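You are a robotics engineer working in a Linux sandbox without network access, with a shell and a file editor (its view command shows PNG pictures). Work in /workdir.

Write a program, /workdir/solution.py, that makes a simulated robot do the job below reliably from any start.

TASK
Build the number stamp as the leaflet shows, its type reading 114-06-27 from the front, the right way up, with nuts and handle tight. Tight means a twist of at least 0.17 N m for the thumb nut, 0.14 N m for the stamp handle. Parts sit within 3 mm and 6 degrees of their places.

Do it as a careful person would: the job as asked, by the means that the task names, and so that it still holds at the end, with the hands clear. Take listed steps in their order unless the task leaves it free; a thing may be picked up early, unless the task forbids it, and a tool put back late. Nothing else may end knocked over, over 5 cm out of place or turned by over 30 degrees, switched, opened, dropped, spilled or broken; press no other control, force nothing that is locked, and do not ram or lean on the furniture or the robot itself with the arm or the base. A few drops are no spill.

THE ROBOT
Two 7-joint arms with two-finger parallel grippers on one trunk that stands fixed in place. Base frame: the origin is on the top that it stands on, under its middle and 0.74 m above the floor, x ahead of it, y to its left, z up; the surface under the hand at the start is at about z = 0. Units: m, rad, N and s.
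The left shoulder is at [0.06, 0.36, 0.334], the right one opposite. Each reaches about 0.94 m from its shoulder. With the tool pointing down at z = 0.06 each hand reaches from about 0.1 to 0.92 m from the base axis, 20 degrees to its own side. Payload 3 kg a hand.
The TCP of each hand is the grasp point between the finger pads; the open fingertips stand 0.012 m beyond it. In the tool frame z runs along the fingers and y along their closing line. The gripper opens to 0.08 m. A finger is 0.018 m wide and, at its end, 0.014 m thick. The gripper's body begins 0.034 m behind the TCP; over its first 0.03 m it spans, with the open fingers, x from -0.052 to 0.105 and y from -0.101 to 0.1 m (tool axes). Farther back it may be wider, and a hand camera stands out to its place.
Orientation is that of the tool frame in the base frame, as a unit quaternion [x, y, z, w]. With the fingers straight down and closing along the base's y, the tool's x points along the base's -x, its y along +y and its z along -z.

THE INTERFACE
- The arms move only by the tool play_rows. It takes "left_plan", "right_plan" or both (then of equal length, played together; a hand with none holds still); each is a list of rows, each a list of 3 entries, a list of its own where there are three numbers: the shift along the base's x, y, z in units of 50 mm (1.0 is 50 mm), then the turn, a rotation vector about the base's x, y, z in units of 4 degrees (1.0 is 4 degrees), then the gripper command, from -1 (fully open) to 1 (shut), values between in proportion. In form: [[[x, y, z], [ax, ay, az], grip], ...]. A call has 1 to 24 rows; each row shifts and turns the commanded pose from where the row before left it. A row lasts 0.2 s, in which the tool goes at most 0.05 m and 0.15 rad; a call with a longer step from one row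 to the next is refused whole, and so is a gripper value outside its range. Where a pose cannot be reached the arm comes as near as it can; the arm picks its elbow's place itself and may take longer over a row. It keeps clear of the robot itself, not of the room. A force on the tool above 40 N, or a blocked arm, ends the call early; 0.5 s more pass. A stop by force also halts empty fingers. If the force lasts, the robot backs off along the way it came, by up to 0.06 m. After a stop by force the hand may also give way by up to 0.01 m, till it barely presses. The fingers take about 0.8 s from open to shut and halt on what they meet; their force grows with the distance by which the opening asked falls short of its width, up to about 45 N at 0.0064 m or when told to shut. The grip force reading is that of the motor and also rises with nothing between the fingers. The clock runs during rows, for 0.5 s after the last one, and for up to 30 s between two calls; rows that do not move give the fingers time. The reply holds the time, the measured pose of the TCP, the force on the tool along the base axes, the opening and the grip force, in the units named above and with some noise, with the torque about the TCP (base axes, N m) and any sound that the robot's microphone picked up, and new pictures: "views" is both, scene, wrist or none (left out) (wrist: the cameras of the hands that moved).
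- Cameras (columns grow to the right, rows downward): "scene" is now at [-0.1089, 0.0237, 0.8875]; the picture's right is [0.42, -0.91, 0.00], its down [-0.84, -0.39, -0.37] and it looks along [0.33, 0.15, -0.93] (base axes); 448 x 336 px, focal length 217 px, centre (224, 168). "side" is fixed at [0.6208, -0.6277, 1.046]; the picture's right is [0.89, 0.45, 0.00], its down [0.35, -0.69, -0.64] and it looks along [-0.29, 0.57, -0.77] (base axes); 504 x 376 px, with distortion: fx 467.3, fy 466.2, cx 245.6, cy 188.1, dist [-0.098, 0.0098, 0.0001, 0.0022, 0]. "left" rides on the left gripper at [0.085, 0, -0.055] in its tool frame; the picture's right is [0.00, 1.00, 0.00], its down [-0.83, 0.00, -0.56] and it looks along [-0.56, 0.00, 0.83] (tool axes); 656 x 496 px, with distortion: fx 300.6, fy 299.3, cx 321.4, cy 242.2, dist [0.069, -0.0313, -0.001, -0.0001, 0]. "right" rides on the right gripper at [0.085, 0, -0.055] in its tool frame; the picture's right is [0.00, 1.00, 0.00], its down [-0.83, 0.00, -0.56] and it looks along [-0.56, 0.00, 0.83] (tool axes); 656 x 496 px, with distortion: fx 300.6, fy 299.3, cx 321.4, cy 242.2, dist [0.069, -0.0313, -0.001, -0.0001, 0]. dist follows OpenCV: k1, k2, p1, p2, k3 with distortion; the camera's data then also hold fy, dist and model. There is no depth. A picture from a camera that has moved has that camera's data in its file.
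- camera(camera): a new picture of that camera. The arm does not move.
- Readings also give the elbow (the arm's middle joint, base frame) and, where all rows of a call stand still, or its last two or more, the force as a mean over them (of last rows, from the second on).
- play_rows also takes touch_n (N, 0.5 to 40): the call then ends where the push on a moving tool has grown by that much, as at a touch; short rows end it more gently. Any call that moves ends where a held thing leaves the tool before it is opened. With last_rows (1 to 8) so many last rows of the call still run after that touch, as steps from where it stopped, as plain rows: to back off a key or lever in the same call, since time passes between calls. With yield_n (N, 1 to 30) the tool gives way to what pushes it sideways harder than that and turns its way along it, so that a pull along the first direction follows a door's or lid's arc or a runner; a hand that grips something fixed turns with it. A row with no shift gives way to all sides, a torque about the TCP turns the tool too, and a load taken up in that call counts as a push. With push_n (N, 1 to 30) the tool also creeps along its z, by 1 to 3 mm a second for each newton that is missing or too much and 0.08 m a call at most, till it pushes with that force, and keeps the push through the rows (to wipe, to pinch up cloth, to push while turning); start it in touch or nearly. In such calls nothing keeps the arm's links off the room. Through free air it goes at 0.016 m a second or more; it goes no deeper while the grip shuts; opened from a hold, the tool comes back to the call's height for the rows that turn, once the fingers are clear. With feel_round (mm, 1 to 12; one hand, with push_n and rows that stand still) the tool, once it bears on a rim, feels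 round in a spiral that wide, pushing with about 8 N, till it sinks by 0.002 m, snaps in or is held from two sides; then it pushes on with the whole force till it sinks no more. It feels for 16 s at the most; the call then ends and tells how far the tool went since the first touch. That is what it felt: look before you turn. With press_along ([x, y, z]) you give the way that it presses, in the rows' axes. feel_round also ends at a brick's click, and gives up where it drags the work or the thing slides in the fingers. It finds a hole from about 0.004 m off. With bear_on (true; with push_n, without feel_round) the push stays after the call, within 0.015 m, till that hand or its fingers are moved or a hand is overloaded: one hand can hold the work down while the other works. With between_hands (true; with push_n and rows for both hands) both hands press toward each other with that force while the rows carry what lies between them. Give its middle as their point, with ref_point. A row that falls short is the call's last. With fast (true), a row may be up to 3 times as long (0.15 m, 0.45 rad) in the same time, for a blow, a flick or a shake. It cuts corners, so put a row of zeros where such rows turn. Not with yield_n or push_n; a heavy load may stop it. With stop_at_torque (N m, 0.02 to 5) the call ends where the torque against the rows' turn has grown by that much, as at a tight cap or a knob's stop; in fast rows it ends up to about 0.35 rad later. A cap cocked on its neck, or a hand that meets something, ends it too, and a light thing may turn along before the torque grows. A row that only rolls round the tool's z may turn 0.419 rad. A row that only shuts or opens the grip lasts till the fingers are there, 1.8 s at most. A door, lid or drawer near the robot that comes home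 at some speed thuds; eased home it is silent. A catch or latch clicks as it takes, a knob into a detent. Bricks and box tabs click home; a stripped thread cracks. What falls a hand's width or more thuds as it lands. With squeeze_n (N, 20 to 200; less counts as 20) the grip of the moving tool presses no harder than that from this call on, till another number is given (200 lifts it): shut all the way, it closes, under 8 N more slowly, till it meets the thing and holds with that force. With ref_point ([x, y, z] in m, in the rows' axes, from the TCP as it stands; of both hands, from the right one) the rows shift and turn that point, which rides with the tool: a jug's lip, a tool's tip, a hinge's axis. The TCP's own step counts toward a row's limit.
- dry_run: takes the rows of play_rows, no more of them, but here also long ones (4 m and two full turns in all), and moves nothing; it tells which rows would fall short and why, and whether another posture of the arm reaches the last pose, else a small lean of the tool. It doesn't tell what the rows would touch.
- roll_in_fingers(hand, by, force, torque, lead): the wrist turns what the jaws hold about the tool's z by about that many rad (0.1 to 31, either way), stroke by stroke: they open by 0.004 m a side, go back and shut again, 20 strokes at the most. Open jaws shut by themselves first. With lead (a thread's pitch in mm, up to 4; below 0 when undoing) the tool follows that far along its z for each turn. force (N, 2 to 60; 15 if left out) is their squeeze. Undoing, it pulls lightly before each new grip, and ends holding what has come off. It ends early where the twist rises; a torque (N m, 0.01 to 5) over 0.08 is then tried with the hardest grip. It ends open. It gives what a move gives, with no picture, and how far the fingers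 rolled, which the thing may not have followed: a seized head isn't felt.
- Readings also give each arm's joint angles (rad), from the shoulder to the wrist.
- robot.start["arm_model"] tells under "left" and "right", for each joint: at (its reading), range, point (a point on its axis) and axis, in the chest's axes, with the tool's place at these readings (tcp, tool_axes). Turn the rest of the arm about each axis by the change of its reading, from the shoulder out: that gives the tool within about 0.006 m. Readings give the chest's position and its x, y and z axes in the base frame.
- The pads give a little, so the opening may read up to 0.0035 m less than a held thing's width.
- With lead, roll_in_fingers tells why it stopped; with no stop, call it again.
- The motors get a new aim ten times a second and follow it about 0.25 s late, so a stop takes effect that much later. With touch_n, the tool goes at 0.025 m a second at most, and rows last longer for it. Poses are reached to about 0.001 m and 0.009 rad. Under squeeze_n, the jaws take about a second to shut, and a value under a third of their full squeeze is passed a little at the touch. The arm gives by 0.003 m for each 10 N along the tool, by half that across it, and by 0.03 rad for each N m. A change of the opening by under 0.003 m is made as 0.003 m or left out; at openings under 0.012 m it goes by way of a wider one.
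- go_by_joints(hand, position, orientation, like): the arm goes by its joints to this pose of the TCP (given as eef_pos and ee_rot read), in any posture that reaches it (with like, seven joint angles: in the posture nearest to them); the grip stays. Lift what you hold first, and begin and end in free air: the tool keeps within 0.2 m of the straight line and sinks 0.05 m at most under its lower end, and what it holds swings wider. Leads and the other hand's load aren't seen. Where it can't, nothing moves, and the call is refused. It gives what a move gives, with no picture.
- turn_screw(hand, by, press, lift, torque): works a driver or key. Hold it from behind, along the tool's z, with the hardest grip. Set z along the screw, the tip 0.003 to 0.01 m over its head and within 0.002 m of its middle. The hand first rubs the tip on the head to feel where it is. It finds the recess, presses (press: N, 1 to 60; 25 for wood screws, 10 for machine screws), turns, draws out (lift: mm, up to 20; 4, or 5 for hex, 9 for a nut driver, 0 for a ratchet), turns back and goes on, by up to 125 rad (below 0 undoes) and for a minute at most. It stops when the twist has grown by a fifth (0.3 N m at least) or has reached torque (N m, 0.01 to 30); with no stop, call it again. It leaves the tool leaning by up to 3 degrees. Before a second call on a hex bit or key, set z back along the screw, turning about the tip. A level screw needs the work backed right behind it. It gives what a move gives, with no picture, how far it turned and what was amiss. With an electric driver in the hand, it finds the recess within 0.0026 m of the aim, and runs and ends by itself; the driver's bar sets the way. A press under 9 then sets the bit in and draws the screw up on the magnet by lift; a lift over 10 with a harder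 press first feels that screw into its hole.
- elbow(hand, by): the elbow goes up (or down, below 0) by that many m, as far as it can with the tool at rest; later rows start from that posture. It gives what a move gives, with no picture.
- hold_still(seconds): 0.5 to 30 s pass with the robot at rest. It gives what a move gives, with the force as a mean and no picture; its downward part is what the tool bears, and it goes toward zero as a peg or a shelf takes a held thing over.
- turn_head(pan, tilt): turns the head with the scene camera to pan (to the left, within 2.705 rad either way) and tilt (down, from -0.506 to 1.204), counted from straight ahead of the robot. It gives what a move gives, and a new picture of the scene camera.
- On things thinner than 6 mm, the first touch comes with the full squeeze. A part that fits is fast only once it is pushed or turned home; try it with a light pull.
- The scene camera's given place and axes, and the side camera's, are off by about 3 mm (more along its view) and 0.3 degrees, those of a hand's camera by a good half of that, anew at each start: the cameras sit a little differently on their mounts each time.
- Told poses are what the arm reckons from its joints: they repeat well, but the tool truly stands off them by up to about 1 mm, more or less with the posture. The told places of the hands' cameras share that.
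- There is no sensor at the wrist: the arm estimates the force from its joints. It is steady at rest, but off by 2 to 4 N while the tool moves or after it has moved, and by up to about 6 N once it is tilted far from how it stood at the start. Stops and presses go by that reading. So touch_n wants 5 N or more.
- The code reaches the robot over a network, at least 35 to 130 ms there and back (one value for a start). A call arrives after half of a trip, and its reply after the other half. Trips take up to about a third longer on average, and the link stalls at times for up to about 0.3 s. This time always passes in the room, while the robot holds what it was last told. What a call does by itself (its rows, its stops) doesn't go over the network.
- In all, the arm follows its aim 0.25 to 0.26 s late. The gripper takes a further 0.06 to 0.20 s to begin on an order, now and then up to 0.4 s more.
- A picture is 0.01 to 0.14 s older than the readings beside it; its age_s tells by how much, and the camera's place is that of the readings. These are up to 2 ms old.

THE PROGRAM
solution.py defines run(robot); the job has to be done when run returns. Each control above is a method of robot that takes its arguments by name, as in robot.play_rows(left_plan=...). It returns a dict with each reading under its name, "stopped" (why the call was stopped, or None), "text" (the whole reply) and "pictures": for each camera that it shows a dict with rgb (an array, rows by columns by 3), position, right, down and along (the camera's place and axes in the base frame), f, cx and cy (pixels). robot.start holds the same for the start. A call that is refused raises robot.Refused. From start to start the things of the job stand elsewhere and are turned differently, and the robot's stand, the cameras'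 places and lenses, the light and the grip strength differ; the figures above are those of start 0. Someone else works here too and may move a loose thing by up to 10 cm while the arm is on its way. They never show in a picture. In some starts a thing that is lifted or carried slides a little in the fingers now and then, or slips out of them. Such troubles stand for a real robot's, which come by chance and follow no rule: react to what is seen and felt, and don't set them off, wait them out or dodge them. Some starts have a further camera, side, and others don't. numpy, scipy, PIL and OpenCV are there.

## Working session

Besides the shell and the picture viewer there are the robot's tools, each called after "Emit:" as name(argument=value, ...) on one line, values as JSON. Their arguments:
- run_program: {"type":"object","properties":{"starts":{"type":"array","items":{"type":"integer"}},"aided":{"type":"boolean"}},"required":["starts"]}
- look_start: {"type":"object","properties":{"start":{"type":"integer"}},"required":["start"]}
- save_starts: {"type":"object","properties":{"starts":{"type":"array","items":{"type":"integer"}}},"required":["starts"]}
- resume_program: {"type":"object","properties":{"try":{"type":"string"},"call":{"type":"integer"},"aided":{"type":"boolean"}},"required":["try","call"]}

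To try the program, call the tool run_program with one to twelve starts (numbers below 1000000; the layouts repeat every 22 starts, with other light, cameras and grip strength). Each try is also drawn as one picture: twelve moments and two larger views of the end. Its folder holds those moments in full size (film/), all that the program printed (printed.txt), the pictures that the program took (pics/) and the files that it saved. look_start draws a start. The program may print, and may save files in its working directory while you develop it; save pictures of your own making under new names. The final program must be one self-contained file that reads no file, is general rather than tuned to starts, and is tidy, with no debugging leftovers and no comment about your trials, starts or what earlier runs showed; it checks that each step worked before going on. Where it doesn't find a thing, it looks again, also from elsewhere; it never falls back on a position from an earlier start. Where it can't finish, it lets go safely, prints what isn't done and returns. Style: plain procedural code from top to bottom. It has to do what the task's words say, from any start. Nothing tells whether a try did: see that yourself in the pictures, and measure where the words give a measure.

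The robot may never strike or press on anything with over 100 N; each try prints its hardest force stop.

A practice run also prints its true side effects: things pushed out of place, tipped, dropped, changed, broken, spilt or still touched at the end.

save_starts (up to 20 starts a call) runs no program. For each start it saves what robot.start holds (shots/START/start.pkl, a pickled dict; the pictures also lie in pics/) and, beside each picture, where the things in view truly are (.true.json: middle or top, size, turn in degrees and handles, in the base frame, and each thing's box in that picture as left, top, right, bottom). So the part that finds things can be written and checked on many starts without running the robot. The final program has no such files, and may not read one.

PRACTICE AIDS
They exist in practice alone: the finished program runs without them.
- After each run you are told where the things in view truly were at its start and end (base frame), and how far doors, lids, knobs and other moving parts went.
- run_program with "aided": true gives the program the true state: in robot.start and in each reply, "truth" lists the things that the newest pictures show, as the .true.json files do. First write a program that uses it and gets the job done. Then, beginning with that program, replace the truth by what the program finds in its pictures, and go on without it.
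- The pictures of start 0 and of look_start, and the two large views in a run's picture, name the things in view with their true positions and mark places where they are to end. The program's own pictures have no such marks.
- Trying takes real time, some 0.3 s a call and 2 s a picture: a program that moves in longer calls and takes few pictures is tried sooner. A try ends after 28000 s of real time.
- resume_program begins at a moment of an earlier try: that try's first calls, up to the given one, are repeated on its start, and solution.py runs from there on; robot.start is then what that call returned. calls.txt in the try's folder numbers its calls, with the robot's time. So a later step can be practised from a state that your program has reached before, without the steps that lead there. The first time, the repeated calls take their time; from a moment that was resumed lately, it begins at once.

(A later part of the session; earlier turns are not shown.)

```bash
cd /workdir/dev; cat p3_vision.py p7_do.py; cat dbg.py | head -80
```

```text
# ---------------------------------------------------------------- pictures

CAMERA = np.array([[0, -0.8264, -0.5631, 85], [1, 0, 0, 0], [0, -0.5631, 0.8264, -55], [0, 0, 0, 1]])


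def make_view(hand, picture, tool, gap, arms):
    """A picture with its camera's pose and a mask of the pixels that the robot itself leaves free."""
    axes = np.array([picture["right"], picture["down"], picture["along"]]).T
    tool = tool.copy()
    tool[:3, :3] = Rotation.from_matrix(axes @ CAMERA[:3, :3].T).as_matrix()
    view = {"hand": hand, "tool": tool, "gap": gap, "eye": tool @ state["mount"][hand] @ CAMERA,
            "image": cv2.GaussianBlur(np.asarray(picture["rgb"], np.float32), (0, 0), 0.6),
            "focal": np.array([picture["f"], picture.get("fy", picture["f"])]),
            "centre": np.array([picture["cx"], picture["cy"]]), "dist": picture.get("dist", np.zeros(5)),
            "held": {name: tool @ in_hand for name, in_hand in filter(None, [state["held"].get(hand)])}}
    free = np.zeros(view["image"].shape[:2], np.uint8)
    free[4:-4, 4:-4] = 1
    outlines = []
    for s in (1, -1):
        pad = corners(boxes((-8, 9, s * (gap / 2 + 0.3), s * (gap / 2 + 14.5), -7, 9)))[0]
        neck = corners(boxes((-10, 10, s * (gap / 2 + 8), s * (gap / 2 + 16), -6.5, -5)))[0]
        root = corners(boxes((-13, 13, s * (gap / 2 + 8), s * (gap / 2 + 28), -45, -25)))[0]
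        outlines += [carry(tool, pad), carry(tool, np.vstack([neck, root]))]
    round_about = np.array([d for d in itertools.product((-1, 0, 1), repeat=3) if any(d)], float)
    round_about /= norm(round_about, axis=1, keepdims=True)
    own = arm_balls(hand, arms[hand])[np.r_[LINK <= 3, True, True]]
    for *centre, radius in np.vstack([MAST, own, arm_balls(OTHER[hand], arms[OTHER[hand]])]):
        if carry(inv(view["eye"]), centre)[2] > radius + 20:
            outlines.append(centre + radius * round_about)
    for outline in outlines:
        cv2.fillConvexPoly(free, cv2.convexHull(np.round(project(view, outline)).astype(np.int32)), 0)
    view["free"] = cv2.erode(free, np.ones((3, 3), np.uint8))
    return view


def look(hand):
    picture = state["robot"].camera(camera=hand)["pictures"][hand]
    return make_view(hand, picture, tool_pose(hand), opening(hand), {h: joints(h) for h in OTHER})


def project(view, points):
    seen = carry(inv(view["eye"]), points)
    x, y = np.moveaxis(seen[..., :2] / np.maximum(seen[..., 2:], 1), -1, 0)
    k1, k2, p1, p2 = view["dist"][:4]
    r = np.minimum(x * x + y * y, 2.4)
    bend = 1 + k1 * r + k2 * r * r
    u, v = x * bend + p2 * (r + 2 * x * x) + 2 * p1 * x * y, y * bend + p1 * (r + 2 * y * y) + 2 * p2 * x * y
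    pixels = np.stack([u, v], -1) * view["focal"] + view["centre"]
    return np.where(seen[..., 2:] > 15, np.clip(pixels, -9000, 9000), -9000)


def sample(image, pixels, way=cv2.INTER_LINEAR):
    grid = pixels.reshape(len(pixels), -1, 2).astype(np.float32)
    return cv2.remap(image, grid[..., 0], grid[..., 1], way).reshape(pixels.shape[:-1] + image.shape[2:])


def is_free(view, pixels):
    return sample(view["free"], pixels, cv2.INTER_NEAREST) > 0 if pixels.size else np.zeros(pixels.shape[:-1], bool)


def entries(starts, ends, solids, inset=0.0):
    """For each box, the share of the way from each start to its end at which the box is met; above 1 where it isn't."""
    half = norm(solids[:, :3, :3], axis=1)[:, None]
    axes = solids[:, :3, :3] / half
    start, way = (starts - solids[:, None, :3, 3]) @ axes, (ends - starts) @ axes + 1e-9
    near, far = (inset - half - start) / way, (half - inset - start) / way
    enter = np.maximum(np.minimum(near, far).max(2), 0)
    return np.where(enter < np.maximum(near, far).min(2), enter, np.inf)


def covered(points, eye, solids):
    """Whether a box stands between each point and the eye."""
    return (entries(points, eye, solids, 0.2) < 1).any(0)


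def line(start, end, spacing=3.0):
    """Points along an edge, each with the edge's direction."""
    start, way = np.array(start, float), np.subtract(end, start)
    count = max(2, int(norm(way) / spacing))
    return np.c_[start + np.outer((np.arange(count) + 1) / (count + 1), way), np.tile(way / norm(way), (count, 1))]


def rectangle(x0, x1, y0, y1, z, spacing=3.0):
    ends = [(x0, y0, z), (x1, y0, z), (x1, y1, z), (x0, y1, z)]
    return np.vstack([line(ends[k - 1], ends[k], spacing) for k in range(4)])


def ring(x, z, radius, count):
    a = np.arange(count) * 2 * np.pi / count
    return np.c_[x + radius * np.cos(a), radius * np.sin(a), z + 0 * a, -np.sin(a), np.cos(a), 0 * a]


def edge_profiles(view, T, edges, reach):
    """For each edge point: its pixel, its normal, the colour steps across it and how it moves with the pose."""
    def pixels_at(pose, shift=0.0):
        return project(view, carry(pose, edges[:, :3] + shift * edges[:, 3:]))
    pixels = pixels_at(T)
    along = pixels_at(T, 0.1) - pixels
    along /= norm(along, axis=1, keepdims=True) + 1e-9
    normal = along[:, ::-1] * [-1, 1]
    across = np.arange(-reach - 1, reach + 1.01, 0.5)
    grid = (pixels[:, None, None] + across[:, None, None] * normal[:, None, None]
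            + np.array([-1.5, 0, 1.5])[:, None] * along[:, None, None])
    colours = 16 * np.sqrt(np.maximum(sample(view["image"], grid, cv2.INTER_CUBIC).mean(2), 0) + 10)
    steps = norm(colours[:, 2:] - colours[:, :-2], axis=2)
    steps *= is_free(view, grid[:, 1:-1, 1])
    motion = np.stack([((pixels_at(T @ nudge(1e-3 * unit)) - pixels) * normal).sum(1) * 1e3 for unit in np.eye(6)], 1)
    return steps, motion


def gather(views, T, edges_of, reach):
    found = [edge_profiles(view, T, edges, reach) for view in views for edges in [edges_of(view, T)] if len(edges)]
    return [np.concatenate(part) for part in zip(*found)] if found else (np.zeros((0, int(4 * reach) + 3)), np.zeros((0, 6)))


def search(views, T, edges_of, play):
    """The pose within the play (rows of steps in the part's axes) whose edges meet most colour steps."""
    _, motion = gather(views, T, edges_of, 1)
    if len(motion) < 8:
        return T
    widths = np.percentile(np.abs(motion @ play.T), 90, axis=0)
    reach = int(min(widths.sum() + 3, 70))
    steps, motion = gather(views, T, edges_of, reach)
    steps = steps / (steps + 6)
    steps = cv2.GaussianBlur(steps, (0, 1), 1.2) - cv2.GaussianBlur(steps, (0, 1), 6)
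    pick = np.linspace(0, len(steps) - 1, min(len(steps), 500)).astype(int)
    grain = max(1.5, (np.prod(2 * widths + 1) / 12000) ** (1 / len(play)))
    shares = np.array(list(itertools.product(*[np.linspace(-1, 1, 2 * int(np.ceil(w / grain)) + 1) for w in widths])))
    index = np.clip(np.rint(2 * (shares @ play @ motion[pick].T + reach) + 1), 0, steps.shape[1] - 1).astype(int)
    score = steps[pick, index].sum(1) * (1 - 0.08 * (shares ** 2).mean(1))
    return T @ nudge(shares[score.argmax()] @ play)


def refine(views, T, edges_of, play):
    """Draws the edges onto the nearest colour steps. Gives the pose and the share of edge points that found one."""
    moved, met = np.zeros(len(play)), 0.0
    for reach in (4, 3, 2, 2):
        steps, motion = gather(views, T, edges_of, reach)
        if len(steps) < 8:
            return T, 0.0
        across = np.arange(-reach, reach + 0.01, 0.5)
        peaks = np.where((steps[:, 1:-1] >= steps[:, :-2]) & (steps[:, 1:-1] > steps[:, 2:]), steps[:, 1:-1], 0)
        best = (peaks * np.exp(-(across / reach) ** 2)).argmax(1)
        before, top, after = (steps[np.arange(len(steps)), best + k] for k in range(3))
        offset = across[best] + 0.25 * (before - after) / np.minimum(before - 2 * top + after, -1e-6)
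        strength = np.where(peaks.max(1) > 2.5, np.minimum(top / 10, 1), 0)
        offset = np.clip(offset, -reach, reach)
        J, step = motion @ play.T, np.zeros(len(play))
        for _ in range(8):
            weight = strength / (1 + ((offset - J @ step) / (0.3 * reach)) ** 2)
            step = np.linalg.solve(J.T @ (weight[:, None] * J) + 2 * np.eye(len(play)), J.T @ (weight * offset) - 2 * moved)
        T, moved = T @ nudge(step @ play), moved + step
        met = np.mean(np.minimum(2 * strength, 1) * (np.abs(offset - J @ step) < 0.9))
    return T, met


# ---------------------------------------------------------------- looking round

SURVEY = {"left": [(230, 480, 400), (380, 300, 430), (380, 60, 430), (200, 150, 400)],
          "right": [(230, -480, 400), (380, -300, 430), (200, -170, 400)]}
CONVINCING = {"type": 0.7, "nut": 1.1, "handle": 2.0, "frame": 1.0, "cover": 0.8}  # scores that only the part itself gets
THINGS = ("leaflet", "jig", "rack", "frame", "rest", "cover", "handle", "nut 1", "nut 2")


def looking_at(x, y, distance, yaw=0.0, slant=0.0):
    """The tool's pose that points its camera at a place on the bench."""
    return place(x, y, 0, yaw) @ spin(1, -slant) @ place(z=distance) @ spin(1, 0.598) @ DOWN @ place(-85, 0, 55)


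def clear_the_way():
    for hand in OTHER:
        T = tool_pose(hand)
        glide(hand, raised(T, max(0, 345 - T[2, 3])))
        glide(hand, place(min(0, 480 - T[0, 3])) @ tool_pose(hand))
    for hand in sorted(OTHER, key=lambda h: tool_pose(h)[1, 3] * MIRROR[h]):
        park(hand)


def calibrate(hand):
    views = []
    for width in (16, 46, 80):
        set_jaws(hand, width)
        views.append(look(hand))
    state["mount"][hand], met = camera_mount(views)
    state["calibrated"].add(hand)
    trace("mount", hand, state["mount"][hand][:3, 3], met)


def view_from(hand, T):
    """A list with the view from a pose of the tool, empty if the hand can't get there."""
    if not go_to(hand, T):
        return []
    if hand not in state["calibrated"]:
        calibrate(hand)
    if opening(hand) < 75:
        set_jaws(hand, 80)
    return [look(hand)]


def wide_views():
    hands = sorted(SURVEY, key=lambda hand: bool(state["parked"][hand]))
    return [view for hand in hands for point in SURVEY[hand] for view in view_from(hand, looking_at(*point))]


def close_views(point, count=3):
    """Views down on a place from near by and from different sides, with whichever hand gets there."""
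    x, y = np.clip(point[:2], (130, -640), (480, 640))
    hands = sorted(OTHER, key=lambda h: y * MIRROR[h] + 150 * bool(state["parked"][h]))
    views = []
    for (distance, slant), hand, yaw in itertools.product(((225, 0.42), (300, 0.7), (340, 0.25)), hands, (0, 120, -120, 60, -60, 180)):
        if len(views) < count:
            views += view_from(hand, looking_at(x, y, distance, np.radians(yaw), slant))
    return views


def middle_of(name, T):
    return carry(T, extent(name)[0])


def note(name, T):
    """Keeps a thing's pose; the fronts of the jig and the rack are the sides that face the robot."""
    state["places"][name] = T @ spin(2, np.pi * (name in ("jig", "rack") and T[1, 0] > 0))
    state["missing"].pop(name, None)


def lose(name):
    state["missing"][name] = state["places"].pop(name)


def read_rack(views):
    """Notes the type that stand in the rack's pockets, with their signs."""
    for k, pocket in enumerate(POCKETS):
        name = f"type {k}"
        if name not in state["taken"]:
            T, _ = fit(name, views, state["places"]["rack"] @ pocket, (3, 3, 0, 0, 0, 0), (2, 2, 0, 0, 0, 0.03))
            sign, match, T = read_label(views, T)
            trace("type", k, sign, round(match, 2))
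            if match > 0.55:
                note(name, T)
                state["signs"][name] = sign
            elif name in state["places"]:
                lose(name)


def survey():
    """Finds the things on the bench. What doesn't show at first is looked for from elsewhere."""
    views = wide_views()
    state["bench"] = bench_region(views)
    for name in THINGS:
        T = find(name, views, state["bench"])
        if T is not None:
            note(name, T)
    for name in ("jig", "rack", "frame", "cover", "handle", "nut 1", "nut 2"):
        if name not in state["places"] and not locate(name):
            return name
    read_rack(close_views(state["places"]["rack"][:3, 3], 2) or views)
    return None


def search_places(name):
    """Sets of views, each with the region that it covers: round where a part was last, then everywhere."""
    if name in state["missing"]:
        last = middle_of(name, state["missing"][name])
        yield close_views(last), region_about(last, 170)
    yield wide_views(), state["bench"]
    for point in itertools.product((400, 230), (0, 280, -280, 540, -540)):
        yield close_views(point, 2), region_about(point, 190)


def inspect(name, T):
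    """Looks closely where a part seems to be. Gives how sure it is to be there, 1 being just enough, and its pose."""
    point = middle_of(name, T)
    views = close_views(point, 4)
    if not views:
        return 0.0, T
    found = hunt(name, views, region_about(point, extent(name)[1].max() + 15))[:2]
    found += [(score - 0.04, P @ OVERTURNED) for score, P in found if name == "cover" and P[2, 3] > 4]
    fits = [(score, *polish(name, views, P)) for score, P in found if score >= found[0][0] - 0.2]
    score, T, met = max(fits, key=lambda fitted: fitted[0] + fitted[2])
    misses = sum(norm(middle_of(name, T) - miss) < 15 for miss in state["misses"])
    trace("inspect", name, [v["n"] for v in views], score, float(met), middle_of(name, T), np.degrees(lean_of(T)), misses, "TRUE", true_near(name, T))
    return score / CONVINCING[kind(name)] * min(met / 0.6, 1) * 0.8 ** misses, T


def locate(name):
    """Looks for a thing till it is found. Tells whether it was."""
    best, best_pose = 0.0, None
    for stage, (views, region) in enumerate(search_places(name)):
        if name in ("jig", "rack") or kind(name) == "type" and name not in state["taken"]:
            holder = "jig" if name == "jig" else "rack"
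            T = find(holder, views, region)
            if T is not None:
                note(holder, T)
                read_rack(views * (holder == "rack"))
            if name in state["places"]:
                return True
        found = hunt(name, views, region)[:3] if views and kind(name) in CONVINCING else []
        trace("hunt", name, stage, [v["n"] for v in views], [(round(score, 2), middle_of(name, T).round()) for score, T in found])
        for score, T in found:
            if best < 1.3 and score > 0.5 * CONVINCING[kind(name)]:
                best, best_pose = max((best, best_pose), inspect(name, T), key=lambda found: found[0])
        if best > (1.3, 1.0, 0.85)[min(stage, 2)]:
            note(name, best_pose)
            return True
    return False


import pickle, time, os
np.set_printoptions(precision=2, suppress=True, linewidth=250)
def trace(*a):
    open('trace.txt', 'a').write('[%d %.0f] ' % (state.get('calls', 0), state['reading']['clock']) + ' '.join(str(round(x, 2) if isinstance(x, float) else x) for x in a) + '\n')
class Counted:
    def __init__(s, r): s.r = r; s.Refused = r.Refused; s.start = r.start
    def __getattr__(s, n):
        def f(**k):
            out = getattr(s.r, n)(**k)
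            state['calls'] = state.get('calls', 0) + 1
            if out.get('truth'): state['truth'] = out['truth']
            if out.get('stopped'): trace('STOP', n, out['stopped'])
            return out
        return f
_look = look
def look(hand):
    v = _look(hand); state['n'] = state.get('n', 0) + 1; v['n'] = state['n']
    pickle.dump(({**v, 'image': np.clip(v['image'] + .5, 0, 255).astype(np.uint8), 'truth': state.get('truth')}, dict(state['places'])), open('v%03d.pkl' % state['n'], 'wb'))
    return v
_fit = fit
def fit(name, views, T, *a, **k):
    U, met = _fit(name, views, T, *a, **k)
    if state.get('logfits'):
        d = difference(T, U); trace('  fit', name, [v.get('n') for v in views], 'at', U[:3, 3], 'moved', d[0], np.degrees(d[1]), 'met', float(met))
        pickle.dump((name, [v.get('n') for v in views], U), open('fits.pkl', 'ab'))
    return U, met
def checkpoint(tag):
    trace('CHECKPOINT', tag); pickle.dump({k: v for k, v in state.items() if k not in ('robot', 'reading')}, open(f'state_{tag}.pkl', 'wb'))
def begin(robot, file=None):
    state.update(robot=Counted(robot), reading=robot.start, places={}, held={}, missing={}, signs={}, calibrated=set(), grip={h: -1.0 for h in OTHER}, parked={h: None for h in OTHER}, mount={h: np.eye(4) for h in OTHER})
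    state['taken'] = set(); state['built'] = {}; state['misses'] = []
    if file: state.update(pickle.load(open(file, 'rb')))
def force(hand): return np.array(state['reading'][hand + '_contact_force'])
def tell(tag, hand):
    r = state['reading']; trace(tag, tool_pose(hand)[:3, 3], 'F', force(hand), 'M', r[hand + '_moment'], 'open', opening(hand), 'grip', r[hand + '_grasp_force'], '|', ' / '.join(l for l in r['text'].split('\n') if not l.startswith(('left_', 'right_', 'chest', 'head', 'clock', 'truth')))[:420])

MIDDLE = {'type': (0, 0, 18), 'nut': (0, 0, 7.5), 'handle': (0, 0, 18), 'cover': (0, 0, 7.5), 'frame': (0, -7, 23)}
def truth_of(name, T):
    c = carry(T, MIDDLE[kind(name)]); ts = [t for t in state.get('truth') or [] if kind(name) in t['name']]
    return min(ts, key=lambda t: norm(np.array(t['centre']) * 1000 - c), default=None), c
def held_truth(hand, view, met):
    name, in_hand = state['held'][hand]; T = view['tool'] @ in_hand; t, c = truth_of(name, T)
    if t:
        e = (np.array(t['centre']) * 1000 - c) @ view['tool'][:3, :3]
        if np.abs(e).max() > 1.3 or t['tilt'] > 2 or met < 0.45 or state.get('verbose'): trace('HELD', view.get('n'), name, 'true-believed', e.round(1), 'true in tool', carry(inv(view['tool']), np.array(t['centre']) * 1000).round(1), 'tilt', t['tilt'], 'believed', round(np.degrees(lean_of(T)), 1), 'met', float(met))
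def st(tag, hand, name, goal):
    t, c = truth_of(name, goal); r = state['reading']; t = t or dict(centre='', yaw='', tilt='')
    trace(tag, (tool_pose(hand)[:3, 3] - goal[:3, 3]).round(1), 'lean %.1f' % np.degrees(lean_of(tool_pose(hand) @ DOWN)), 'Fz', force(hand)[2], 'Mz', r[hand + '_moment'][2], 'op %.1f' % opening(hand), 'g', r[hand + '_grasp_force'], '|', t['centre'], t['yaw'], t['tilt'], [l for l in r['text'].split('\n') if 'sound' in l or 'short' in l or 'reach' in l or 'heard' in l])
def true_near(name, T):
    t, c = truth_of(name, T)
    return t and ((np.array(t['centre']) * 1000).round(), t['tilt'])
_travel, _rise = travel, rise
def let_slip(hand):
    """practice only: opens the fingers on the way, to try the recovery"""
    name, in_hand = state['held'][hand]; rng = state['rng']; g = 1 - (opening(hand) + 8) / 40; v = list(rng.normal(0, 0.15, 2)) + [0.1]
    w = list(rng.normal(0, 0.5, 3)); state['slips'].remove(name if name in state['slips'] else kind(name)); state['held'].pop(hand)
    state['missing'][name] = tool_pose(hand) @ in_hand; trace('LOST (let slip)', name, state['missing'][name][:3, 3])
    call('play_rows', **{hand + '_plan': [[v, w, 1]] * 2 + [[v, w, g]] * 3}); state['grip'][hand] = g; stand(hand, 6)
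def travel(hand, goal):
    if hand in state['held'] and (state['held'][hand][0] in state.get('slips', ()) or kind(state['held'][hand][0]) in state.get('slips', ())) and state['rng'].uniform() < state.get('p', 0.7):
        route = free_route(hand, goal, []); u = state['rng'].uniform(-0.3, 1.2)
        if route is not None:
            if u > 1: _travel(hand, goal)
            elif u > 0: swing(hand, joints(hand) + u * (route[0] - joints(hand)))
            if hand in state['held']: let_slip(hand)
            return False
    return _travel(hand, goal)
```

```bash
cd /workdir/dev; cat p5_find.py p5b_hunt.py
```

```text
# ---------------------------------------------------------------- finding things

BENCH = (-110.0, 720.0, -820.0, 820.0)
LOOKS = {  # height of the face that shows; its colour and spread; its patch; the plain patch round it; the play
    "leaflet": (8, (0.45, 0.25, 0.14), (0.3, 0.08, 0.08), (-205, 205, -94, -70), (-225, 225, -120, -70), (12, 12, 0, 0, 0, 0.05)),
    "jig": (14, (-0.4, 0.25, 0.26), (0.4, 0.1, 0.1), (-128, 128, -33, 33), (-140, 140, -45, 45), (7, 7, 0, 0, 0, 0.05)),
    "rack": (16, (0.0, 0.48, -0.07), (0.5, 0.13, 0.15), (-88, 88, -78, 78), (-102, 102, -92, 92), (8, 8, 0, 0, 0, 0.07)),
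    "frame": (12, (0.05, 0.44, -0.6), (0.9, 0.25, 0.3), (-113, 113, -15, 15), (-124, 124, -26, 26), (8, 7, 0, 0, 0, 0.05)),
    "rest": (8, (0.2, 0.4, -0.03), (0.4, 0.13, 0.13), (-66, 66, -23, 23), (-78, 78, -33, 33), (8, 6, 0, 0, 0, 0.07)),
    "handle": (30, (-0.2, 1.05, 0.16), (0.7, 0.35, 0.2), (-10, 10, -10, 10), (-22, 22, -22, 22), (8, 8, 0, 0, 0, 0)),
    "cover": (8, (0.14, 0.07, 0.14), (0.25, 0.07, 0.05), (-112, 112, -13, 13), (-124, 124, -27, 27), (12, 7, 0, 0, 0, 0.06)),
    "nut": (15, (0.4, 0.24, 0.2), (0.45, 0.08, 0.08), (-9, 9, -9, 9), (-17, 17, -17, 17), (5, 5, 0, 0, 0, 0)),
    "type": (41, (0.55, 0.28, 0.14), (0.35, 0.1, 0.09), (-5, 5, -8, 8), (-11, 11, -14, 14), (3, 3, 0, 0, 0, 0.2)),
}
LIES_ON = {"cover": ("jig", "rest", "nut", "frame", "rack"), "rest": ("cover",), "jig": ("frame", "cover"), "frame": ("jig",),
           "type": ("jig", "frame", "rack")}
POCKETS = [place(x, y, 5) for y in (-56, 0, 56) for x in (-69, -23, 23, 69)]
STROKES = {  # the middle lines of the signs on the labels
    "-": [(-3.2, 0), (3.2, 0)],
    "0": [(0, 6.7), (2.3, 5.5), (3, 1.4), (2.3, -2.7), (0, -3.8), (-2.3, -2.7), (-3, 1.4), (-2.3, 5.5), (0, 6.7)],
    "1": [(-3, 4.5), (0.3, 6.7), (0.3, -3.7), (-3.2, -3.7), (3.4, -3.7)],
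    "2": [(-3, 4.5), (-1.6, 6.4), (1.2, 6.5), (2.9, 4.8), (2.4, 2.5), (-2.2, -1.7), (-3.2, -3.7), (3.3, -3.7)],
    "3": [(-3, 4.8), (-1.5, 6.5), (1.3, 6.5), (2.8, 4.8), (2, 2.5), (-0.5, 1.6), (2.4, 0.6), (3.1, -1.7), (1.5, -3.7),
          (-1.5, -3.7), (-3.2, -1.9)],
    "4": [(2, -3.9), (2, 6.6), (1.2, 6.6), (-3.7, -1.3), (3.8, -1.3)],
    "5": [(2.8, 6.5), (-2.4, 6.5), (-2.7, 1.9), (0.5, 2.7), (2.8, 1.3), (3.1, -1.4), (1.3, -3.7), (-1.5, -3.7), (-3.1, -2.2)],
    "6": [(2.8, 5.2), (1, 6.7), (-1.6, 6), (-3, 2.5), (-2.7, -2), (0, -3.8), (2.6, -2.6), (3, 0.3), (1, 2.5), (-2.8, 1)],
    "7": [(-3.3, 6.5), (3.2, 6.5), (0.3, 1.5), (-1, -3.8)],
    "8": [(0, 1.7), (2.3, 2.8), (2.7, 5.2), (0, 6.8), (-2.7, 5.2), (-2.3, 2.8), (2.6, 0.4), (3, -2.2), (0, -3.9), (-3, -2.2),
          (-2.6, 0.4), (0, 1.7)],
    "9": [(-2.8, -2.4), (-1, -3.9), (1.6, -3.2), (3, 0.3), (2.7, 4.8), (0, 6.6), (-2.6, 5.4), (-3, 2.5), (-1, 0.3), (2.8, 1.8)],
}


def tints(view):
    """Each pixel's brightness, redness and blueness, counted from the green of the bench."""
    if "tints" not in view:
        image = view["image"]
        red, green, blue = np.moveaxis(image, 2, 0)
        bench = image[(green > 1.12 * red) & (green > 1.1 * blue) & (view["free"] > 0)]
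        bench = np.median(bench, axis=0) if len(bench) > 2000 else np.array([92, 120, 94])
        red, green, blue = np.moveaxis(np.log((image + 8) / (bench + 8)), 2, 0)
        view["tints"] = np.stack([(red + green + blue) / 3, red - green, blue - green], 2).astype(np.float32)
    return view["tints"]


def likeness(views, points, name):
    """How much each point has a part's colour, as a mean over the views that see it."""
    colour, spread = LOOKS[kind(name)][1:3]
    total, count = np.zeros(points.shape[:-1]), np.zeros(points.shape[:-1])
    for view in views:
        pixels = project(view, points)
        seen = is_free(view, pixels)
        total += seen * np.exp(-0.5 * (((sample(tints(view), pixels) - colour) / spread) ** 2).sum(-1))
        count += seen
    return total / np.maximum(count, 1)


def open_ground(name, corner, cell, size):
    """A map of the cells that belong neither to the robot nor to a thing that the part can't lie on."""
    ground = np.ones(size, np.uint8)
    for ball in [MAST[0], *foot_balls("left"), *foot_balls("right")]:
        cv2.circle(ground, np.int32((ball[:2] - corner)[::-1] / cell), int((ball[3] + 10) / cell), 0, -1)
    for other, P in state["places"].items():
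        if other != name and kind(other) not in LIES_ON.get(kind(name), ()):
            solids = boxes((-230, 230, -96, 300, 0, 1)) if other == "leaflet" else shape(other)["solids"]
            for outline_points in corners(P @ solids):
                cv2.fillConvexPoly(ground, cv2.convexHull(np.int32(np.rint((outline_points[:, 1::-1] - corner[::-1]) / cell))), 0)
    return cv2.erode(ground, np.ones((3, 3), np.uint8))


def patches(name, views, region, count, height=None):
    """The level poses within a region at which a part's colour fills its outline best, with their scores."""
    z, _, _, inner, outer, _ = LOOKS[kind(name)]
    cell = 3.0 if inner[1] > 50 else 1.5
    x, y = np.meshgrid(np.arange(*region[:2], cell), np.arange(*region[2:], cell), indexing="ij")
    alike = likeness(views, np.stack([x, y, 0 * x + (height or z)], 2), name).astype(np.float32)
    alike *= open_ground(name, np.array(region[::2]), cell, x.shape)
    half = int(np.hypot(outer[0], outer[2]) / cell) + 1
    u, v = np.mgrid[-half:half + 1, -half:half + 1] * cell
    yaws = {"nut": [0], "handle": [0], "type": np.radians(np.arange(-180, 0, 15))}.get(kind(name), np.radians(np.arange(-180, 0, 4)))
    scores = []
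    for yaw in yaws:
        a, b = u * np.cos(yaw) + v * np.sin(yaw), v * np.cos(yaw) - u * np.sin(yaw)
        within, about = ((a >= x0) & (a <= x1) & (b >= y0) & (b <= y1) for x0, x1, y0, y1 in (inner, outer))
        if name == "rest":
            within &= (np.abs(a) > 54) | (np.abs(b) < 5)
        kernel = within / within.sum() - (about & ~within) / (about & ~within).sum()
        scores.append(cv2.filter2D(alike, -1, kernel, borderType=cv2.BORDER_CONSTANT))
    best, turn = np.max(scores, axis=0), np.argmax(scores, axis=0)
    found = []
    while len(found) < count and best.max() > 0.1:
        i = np.unravel_index(best.argmax(), best.shape)
        found.append((float(best[i]), place(x[i], y[i], 0, yaws[turn[i]])))
        best[np.hypot(x - x[i], y - y[i]) < max(15, inner[1] / 4)] = -1
    return found


def bench_region(views):
    """The limits in x and y of the green top that the robot stands on."""
    xs, ys = np.arange(*BENCH[:2], 10), np.arange(*BENCH[2:], 10)
    x, y = np.meshgrid(xs, ys, indexing="ij")
    green = np.zeros(x.shape, bool)
    for view in views:
        pixels = project(view, np.stack([x, y, 0 * x], 2))
        green |= is_free(view, pixels) & (np.abs(sample(tints(view), pixels)[..., 1:]).max(2) < 0.1)
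    rows, columns = xs[green.mean(1) > 0.2], ys[green.mean(0) > 0.3]
    return (rows[0], rows[-1], columns[0], columns[-1]) if len(rows) and len(columns) else BENCH


def region_about(point, reach):
    x0, x1, y0, y1 = state["bench"]
    x, y = np.clip(point[:2], (x0, y0), (x1, y1))
    return max(x - reach, x0), min(x + reach, x1), max(y - reach, y0), min(y + reach, y1)


def tab_shows(views, T):
    """How red the place is where the frame's tab would be if the frame had this pose."""
    return likeness(views, carry(T, [[(x, -y, 5) for x in (-5, 0, 5) for y in (20, 23, 26)]]), "handle").mean()


def tab_in_front(views, T):
    """The frame's pose, turned end for end if its tab shows at the back."""
    return max(T, T @ spin(2, np.pi), key=lambda P: tab_shows(views, P))


def settle(name, views, T):
    """Fits a part from a rough level pose, trying the ways in which it may lie."""
    wide = np.array(LOOKS[kind(name)][5])
    if name == "cover":
        T, _ = fit(name, views, raised(T, 4), wide, (3, 3, 6, 0, 0.05, 0.02))
        tries = [(place(*T[:2, 3], z, yaw_of(T)) @ spin(0, roll)) for z, roll in
                 ((0, 0), (12, 0), (7, 0.3), (7, -0.3), (10, 0.6), (10, -0.6))]
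        fits = [fit(name, views, P, (6, 4, 0, 0, 0.06, 0.015), (3, 3, 3, 0.1, 0.03, 0.02)) for P in tries]
        T, met = max(fits, key=lambda found: found[1] - 0.08 * abs(found[0][2, 1]))
        level = place(*T[:2, 3], 12 * (T[2, 3] > 7), yaw_of(T))
        flat, flat_met = fit(name, views, level, (3, 2, 0, 0, 0, 0.01), (2, 2, 0, 0, 0, 0.01))
        return (flat, flat_met) if flat_met > met - 0.12 else (T, met)
    return fit(name, views, tab_in_front(views, T) if name == "frame" else T, wide, wide / 2)


def find(name, views, region):
    """The best fitting pose of a part within a region, or None."""
    spots = patches(name, views, region, {"nut": 12, "handle": 4, "rest": 6}.get(kind(name), 3))
    fits = [(*settle(name, views, T), score) for score, T in spots]
    T, met, score = max(fits, key=lambda found: found[1] + found[2], default=(None, 0, 0))
    trace("find", name, [(f[0][:3, 3].round(), round(f[1], 2), round(f[2], 2)) for f in fits])
    return T if met > 0.45 else None


def ink(picture):
    """A picture's lightness and its redness, in which yellow and wood have no share."""
    return np.stack([picture[..., 1], picture @ np.float32([1, -2, 1])], 2)


def sign_picture(sign, blur):
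    """How a sign shows on its label, at four pixels to the mm. Digits have a red bar under them."""
    picture = np.ones((69, 45, 3), np.float32)
    cv2.polylines(picture, [np.int32(np.rint(np.array(STROKES[sign]) * [4, -4] + [22, 34]))], False, (0.2, 0.2, 0.2), 8)
    if sign != "-":
        picture[58:65, 2:43] = 0.8, 0.35, 0.35
    return ink(cv2.GaussianBlur(picture, (0, 0), blur)[2:-2, 2:-2])


def read_label(views, T, play=1.25):
    """The sign on the type at a pose, how well it matches, and the pose in which it stands the right way up."""
    x, y = np.meshgrid(np.arange(-5 - play, 5.1 + play, 0.25), np.arange(8 + play, -8.1 - play, -0.25))
    points = carry(T, np.stack([x, y, 0 * x + 36], 2))
    scores = {(sign, turn): [] for sign in STROKES for turn in (0, 2)}
    seen = [(cv2.contourArea(np.float32(pixels[[0, 0, -1, -1], [0, -1, -1, 0]])), view, pixels)
            for view in views for pixels in [project(view, points)] if is_free(view, pixels).all()]
    for area, view, pixels in sorted(seen, key=lambda sight: -sight[0])[:3]:
        label = ink(sample(view["image"], pixels, cv2.INTER_CUBIC))
        for (sign, turn), matches in scores.items():
            picture = sign_picture(sign, 1 + 60 / np.sqrt(area + 20))
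            matches.append(cv2.matchTemplate(np.rot90(label, turn).copy(), picture, cv2.TM_CCOEFF_NORMED).max())
    sign, turn = max(scores, key=lambda key: sum(scores[key]))
    return sign, np.mean(scores[sign, turn] or [0]), T @ spin(2, (sign != "-") * turn * np.pi / 2)


# ---------------------------------------------------------------- finding a part that may lie in any way

COLOURS = {  # tints, their spread, the weight of a patch that has them and of one that lacks them
    "beech": ((0.1, 0.44, -0.13), (0.8, 0.1, 0.12), 1, 0.6), "oak": ((0.0, 0.5, -0.07), (0.7, 0.11, 0.13), 1, 0.6),
    "red": ((-0.4, 1.1, 0.14), (0.9, 0.33, 0.2), 3, 1), "yellow": ((0, 0.47, -0.7), (1, 0.22, 0.3), 1, 0.2),
    "grey": ((0.35, 0.26, 0.16), (0.5, 0.08, 0.08), 1.5, 0.25), "slate": ((-0.4, 0.22, 0.24), (0.35, 0.1, 0.1), 1, 0.2),
    "clear": ((0.14, 0.07, 0.14), (0.25, 0.07, 0.05), 1, 0.1),
}
SIDES = np.array([spin(0, k * np.pi / 2) for k in range(4)] + [spin(1, np.pi / 2), spin(1, -np.pi / 2)])
BEARINGS = np.array([spin(2, 2.4 * k) @ spin(1, np.arccos(1 - (k + 0.5) / 150)) for k in range(300)])
FOOT_PLATES = np.concatenate([place(x, y) @ drums((0, 90, 0, 30)) for hand in OTHER for x, y, _, _ in foot_balls(hand)])
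KNURL = np.vstack([line((x, y, 5), (x, y, 14), 2) for x, y in ring(0, 0, 11.3, 24)[:, :2]])
FACE_POINTS, EDGE_POINTS = 56, 32
ROUNDS = (  # the pictures' blur, the poses kept, the poses tried near each of those, and how far from it
    (2.5, 400, 20, 4), (2.5, 200, 20, 3), (2, 120, 30, 2), (1.5, 80, 30, 1.5), (1, 60, 30, 1), (1, 50, 30, 0.6), (1, 50, 1, 0))


def extent(name):
    """A part's middle and its half sizes."""
    points = corners(shape(name)["solids"]).reshape(-1, 3)
    return (points.max(0) + points.min(0)) / 2, np.ptp(points, axis=0) / 2


@functools.cache
def aspects(name):
    """What a part shows toward each bearing: points on its faces, on its edges and just along those; colours; area."""
    middle, half = extent(name)
    hues = np.concatenate([[k] * len(solids) for k, solids in enumerate(shape(name)["paint"].values())])
    scatter = np.random.default_rng(0).uniform(-1, 1, (2500, 3)) * [1, 1, 0] * norm(half)
    found = []
    for bearing in BEARINGS:
        eye, aims = middle + 250 * bearing[:3, 2], middle + carry(bearing, scatter)
        shares = entries(eye[None], aims, shape(name)["screens"])
        hits = np.flatnonzero(shares.min(0) < np.inf)
        picked = np.resize(hits, FACE_POINTS)
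        faces = eye + shares.min(0)[picked, None] * (aims[picked] - eye)
        edges = edges_facing(name, eye)
        if name == "nut":
            edges = np.vstack([edges, KNURL[KNURL[:, :2] @ bearing[:2, 2] > 6.5]])
        edges = edges[np.linspace(0, len(edges) - 1, EDGE_POINTS).astype(int)]
        points = np.vstack([faces, edges[:, :3], edges[:, :3] + edges[:, 3:]]) - middle
        found.append((points, hues[shares.argmin(0)[picked]], len(hits)))
    points, hues, areas = map(np.array, zip(*found))
    return points, hues, areas / areas.mean()


def aspect(name, poses, ways):
    """What a part shows, with its middle at each of these poses, toward a direction in the base's axes."""
    points, hues, areas = aspects(kind(name))
    k = ((ways[..., None, :] @ poses[:, :3, :3])[:, 0] @ BEARINGS[:, :3, 2].T).argmax(1)
    return points[k] @ np.swapaxes(poses[:, :3, :3], 1, 2) + poses[:, None, :3, 3], hues[k], areas[k]


def alike(view, colour):
    tint, spread = COLOURS[colour][:2]
    return np.exp(-0.5 * (((tints(view) - tint) / spread) ** 2).sum(-1))


def shadow(view, solids):
    """A mask of the pixels in which these boxes show, with a margin."""
    mask = np.zeros(view["free"].shape, np.uint8)
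    for points in corners(solids):
        pixels = project(view, np.linspace(points, points[:, None], 5).reshape(-1, 3))
        if pixels.max() > -9000:
            cv2.fillConvexPoly(mask, cv2.convexHull(np.int32(np.rint(pixels[pixels.max(1) > -9000]))), 1)
    return cv2.dilate(mask, np.ones((7, 7), np.uint8))


def evidence(name, view):
    """Pictures of what speaks for each of a part's colours beyond the things known, and of how the edges run."""
    known = shadow(view, FOOT_PLATES)
    for other, P in state["places"].items():
        if other == "leaflet" or kind(other) == "type":
            known = np.maximum(known, shadow(view, P @ shape(other)["solids"]))
            continue
        for colour, solids in shape(other)["paint"].items():
            known = np.maximum(known, shadow(view, P @ solids) * alike(view, colour) ** 0.25)
    maps = []
    for colour in shape(name)["paint"]:
        match, (gain, loss) = alike(view, colour), COLOURS[colour][2:]
        maps.append(gain * match * (1 - known) - loss * (1 - match) ** 3)
    dx, dy = (cv2.Sobel(2 * np.sqrt(view["image"] + 10), -1, *order) for order in ((1, 0), (0, 1)))
    run = ((dy - 1j * dx) ** 2).sum(2)
    run /= np.abs(run) + 12
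    return np.float32(np.stack([*maps, run.real, run.imag], 2) * view["free"][..., None])


def height_map(region):
    """Gives the function that tells how high the known things reach at points within a region."""
    corner = np.array(region[2::-2]) - 150
    top = np.zeros((int(region[1] - region[0]) + 300, int(region[3] - region[2]) + 300), np.uint8)
    solids = np.concatenate([boxes()] + [P @ shape(other)["solids"] for other, P in state["places"].items()])
    for points in sorted(corners(solids), key=lambda points: points[:, 2].max()):
        cv2.fillConvexPoly(top, cv2.convexHull(np.int32(np.rint(points[:, 1::-1] - corner))), min(points[:, 2].max(), 250))
    return lambda points: sample(top, points[..., 1::-1] - corner, cv2.INTER_NEAREST)


def agreement(name, views, maps, poses, top):
    """How well each pose of a part's middle agrees with the views' colours and edges, and rests on something."""
    under = aspect(name, poses, np.array([0.0, 0, -1]))[0][:, :-EDGE_POINTS]
    total = -0.08 * (np.clip(-under[..., 2].min(1) - 0.5, 0, 20) + np.clip((under[..., 2] - top(under)).min(1) - 1.5, 0, 5))
    if name == "cover":
        total -= 0.15 * np.clip(top(under) - under[..., 2] - 3, 0, 8).mean(1) + 0.5 * np.maximum(0.85 - poses[:, 2, 2], 0)
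    for view, picture in zip(views, maps):
        points, hues, areas = aspect(name, poses, view["eye"][:3, 3] - poses[:, :3, 3])
        pixels, onward = np.split(project(view, points), [-EDGE_POINTS], 1)
        bare = (points[..., 2] + 2.5 > top(points))[:, :-EDGE_POINTS, None]
        faces, edges = np.split(sample(picture, pixels, cv2.INTER_NEAREST) * bare, [FACE_POINTS], 1)
        run = ((onward - pixels[:, FACE_POINTS:]) @ [1, 1j]) ** 2
        along = (edges[..., -2] * run.real + edges[..., -1] * run.imag) / (np.abs(run) + 0.05)
        total += (np.take_along_axis(faces, hues[..., None], 2).mean((1, 2)) * areas ** 0.5 + 2 * along.mean(1)) / len(views)
    return total


def proposals(name, views, maps, top, region, chance, count=16000):
    """Poses of a part's middle, turned by chance, that put one of its colours where the views show it."""
    spots = np.stack(np.mgrid[region[0]:region[1]:3, region[2]:region[3]:3, 3:40:7], 3)
    spots = spots.reshape(len(spots), -1, 3).astype(float)
    spots[..., 2] += top(spots)
    votes, seen = 0, 1
    for view, picture in zip(views, maps):
        pixels = project(view, spots)
        votes, seen = votes + np.sqrt(np.maximum(sample(picture, pixels)[..., :-2], 0)), seen + is_free(view, pixels)
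    odds = (votes / seen[..., None]).ravel() ** 6 + 1e-12
    spot, hue = np.divmod(chance.choice(len(odds), count, p=odds / odds.sum()), votes.shape[-1])
    poses = spin(2, chance.uniform(0, 2 * np.pi, count)) @ SIDES[chance.integers(0, {"cover": 1, "frame": 4}.get(name, 6), count)]
    poses[::3] = poses[::3] @ nudge(chance.normal(0, 0.5, (len(poses[::3]), 6)))
    points, hues, _ = aspect(name, poses, np.array([0.0, 0, 1]))
    anchors = points[np.arange(count), ((hues == hue[:, None]) + chance.uniform(0, 1, hues.shape)).argmax(1)]
    poses[:, :3, 3] += spots.reshape(-1, 3)[spot] - anchors
    return poses


def hunt(name, views, region):
    """The poses within a region, in any attitude, that agree best with the views: the best first, with their scores."""
    chance, (middle, half), top = np.random.default_rng(0), extent(name), height_map(region)
    sharp = [evidence(name, view) for view in views]
    poses = proposals(name, views, [cv2.GaussianBlur(picture, (0, 0), 2) for picture in sharp], top, region, chance)[:, None]
    for blur, keep, brood, spread in ROUNDS:
        weights = np.float32([1] * len(shape(name)["paint"]) + [blur ** 0.7] * 2)
        maps = [cv2.GaussianBlur(picture, (0, 0), blur) * weights for picture in sharp]
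        scores = agreement(name, views, maps, poses.reshape(-1, 4, 4), top).reshape(len(poses), -1)
        order = np.argsort(-scores.max(1))[:5 * keep]
        poses, scores = poses[order, scores[order].argmax(1)], scores[order].max(1)
        crowd = np.tril(norm(poses[:, None, :3, 3] - poses[:, :3, 3], axis=2) < 15, -1).sum(1)
        poses, scores = poses[crowd < keep / 3][:keep], scores[crowd < keep / 3][:keep]
        steps = chance.normal(0, spread, (len(poses), brood, 6)) * np.linspace(0, 1, brood)[:, None] ** 0.5
        poses = poses[:, None] @ nudge(steps * np.r_[np.maximum(half / 30, 1), 1.5 / np.sqrt(half @ half - half ** 2)])
    found = []
    for score, P in zip(scores, poses[:, 0]):
        if all((np.abs(carry(inv(T), P[:3, 3]) - middle) > np.maximum(1.6 * half, 24)).any() for _, T in found):
            found.append((float(score), P @ place(*-middle)))
    return found


def polish(name, views, T):
    """Refines a pose in all directions. A part that is nearly level, or nearly on the bench, is taken to be so."""
    middle, half = extent(name)
    play = np.r_[2, 2, 2, 2 / np.sqrt(half @ half - half ** 2)]
    rolls, slides = spin(0, np.linspace(-0.4, 0.4, 5)), [place(x) for x in range(-24, 25, 4)]
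    for steps, wide in [(rolls, (0, 5, 5, 0.1, 0, 0)), (slides, (0,) * 6)] * 2 * (name in LONG):
        T, _ = max((fit(name, views, P @ place(z=-7), wide, play, P) for P in T @ place(z=7) @ steps), key=lambda found: found[1])
        T = tab_in_front(views, T) if name == "frame" else T
    T, _ = fit(name, views, T, (0,) * 6, play, T @ place(*middle))
    excess = (lean_of(T) + np.pi / 4) % (np.pi / 2) - np.pi / 4
    if abs(excess) < 0.25 and (kind(name) == "nut" or norm(T[2, :2] * half[:2]) < 2.2):
        axis = np.cross(T[:3, 2] + 1e-9, [0, 0, 1])
        T = T @ place(*middle) @ nudge(np.r_[0, 0, 0, excess * axis @ T[:3, :3] / norm(axis)]) @ place(*-middle)
    gap = lowest(T @ shape(name)["screens"])
    return fit(name, views, raised(T, -gap * (gap < 3)), (0,) * 6, (2, 2, 0, 0, 0, play[3:].min()), place(*carry(T, middle)))
```

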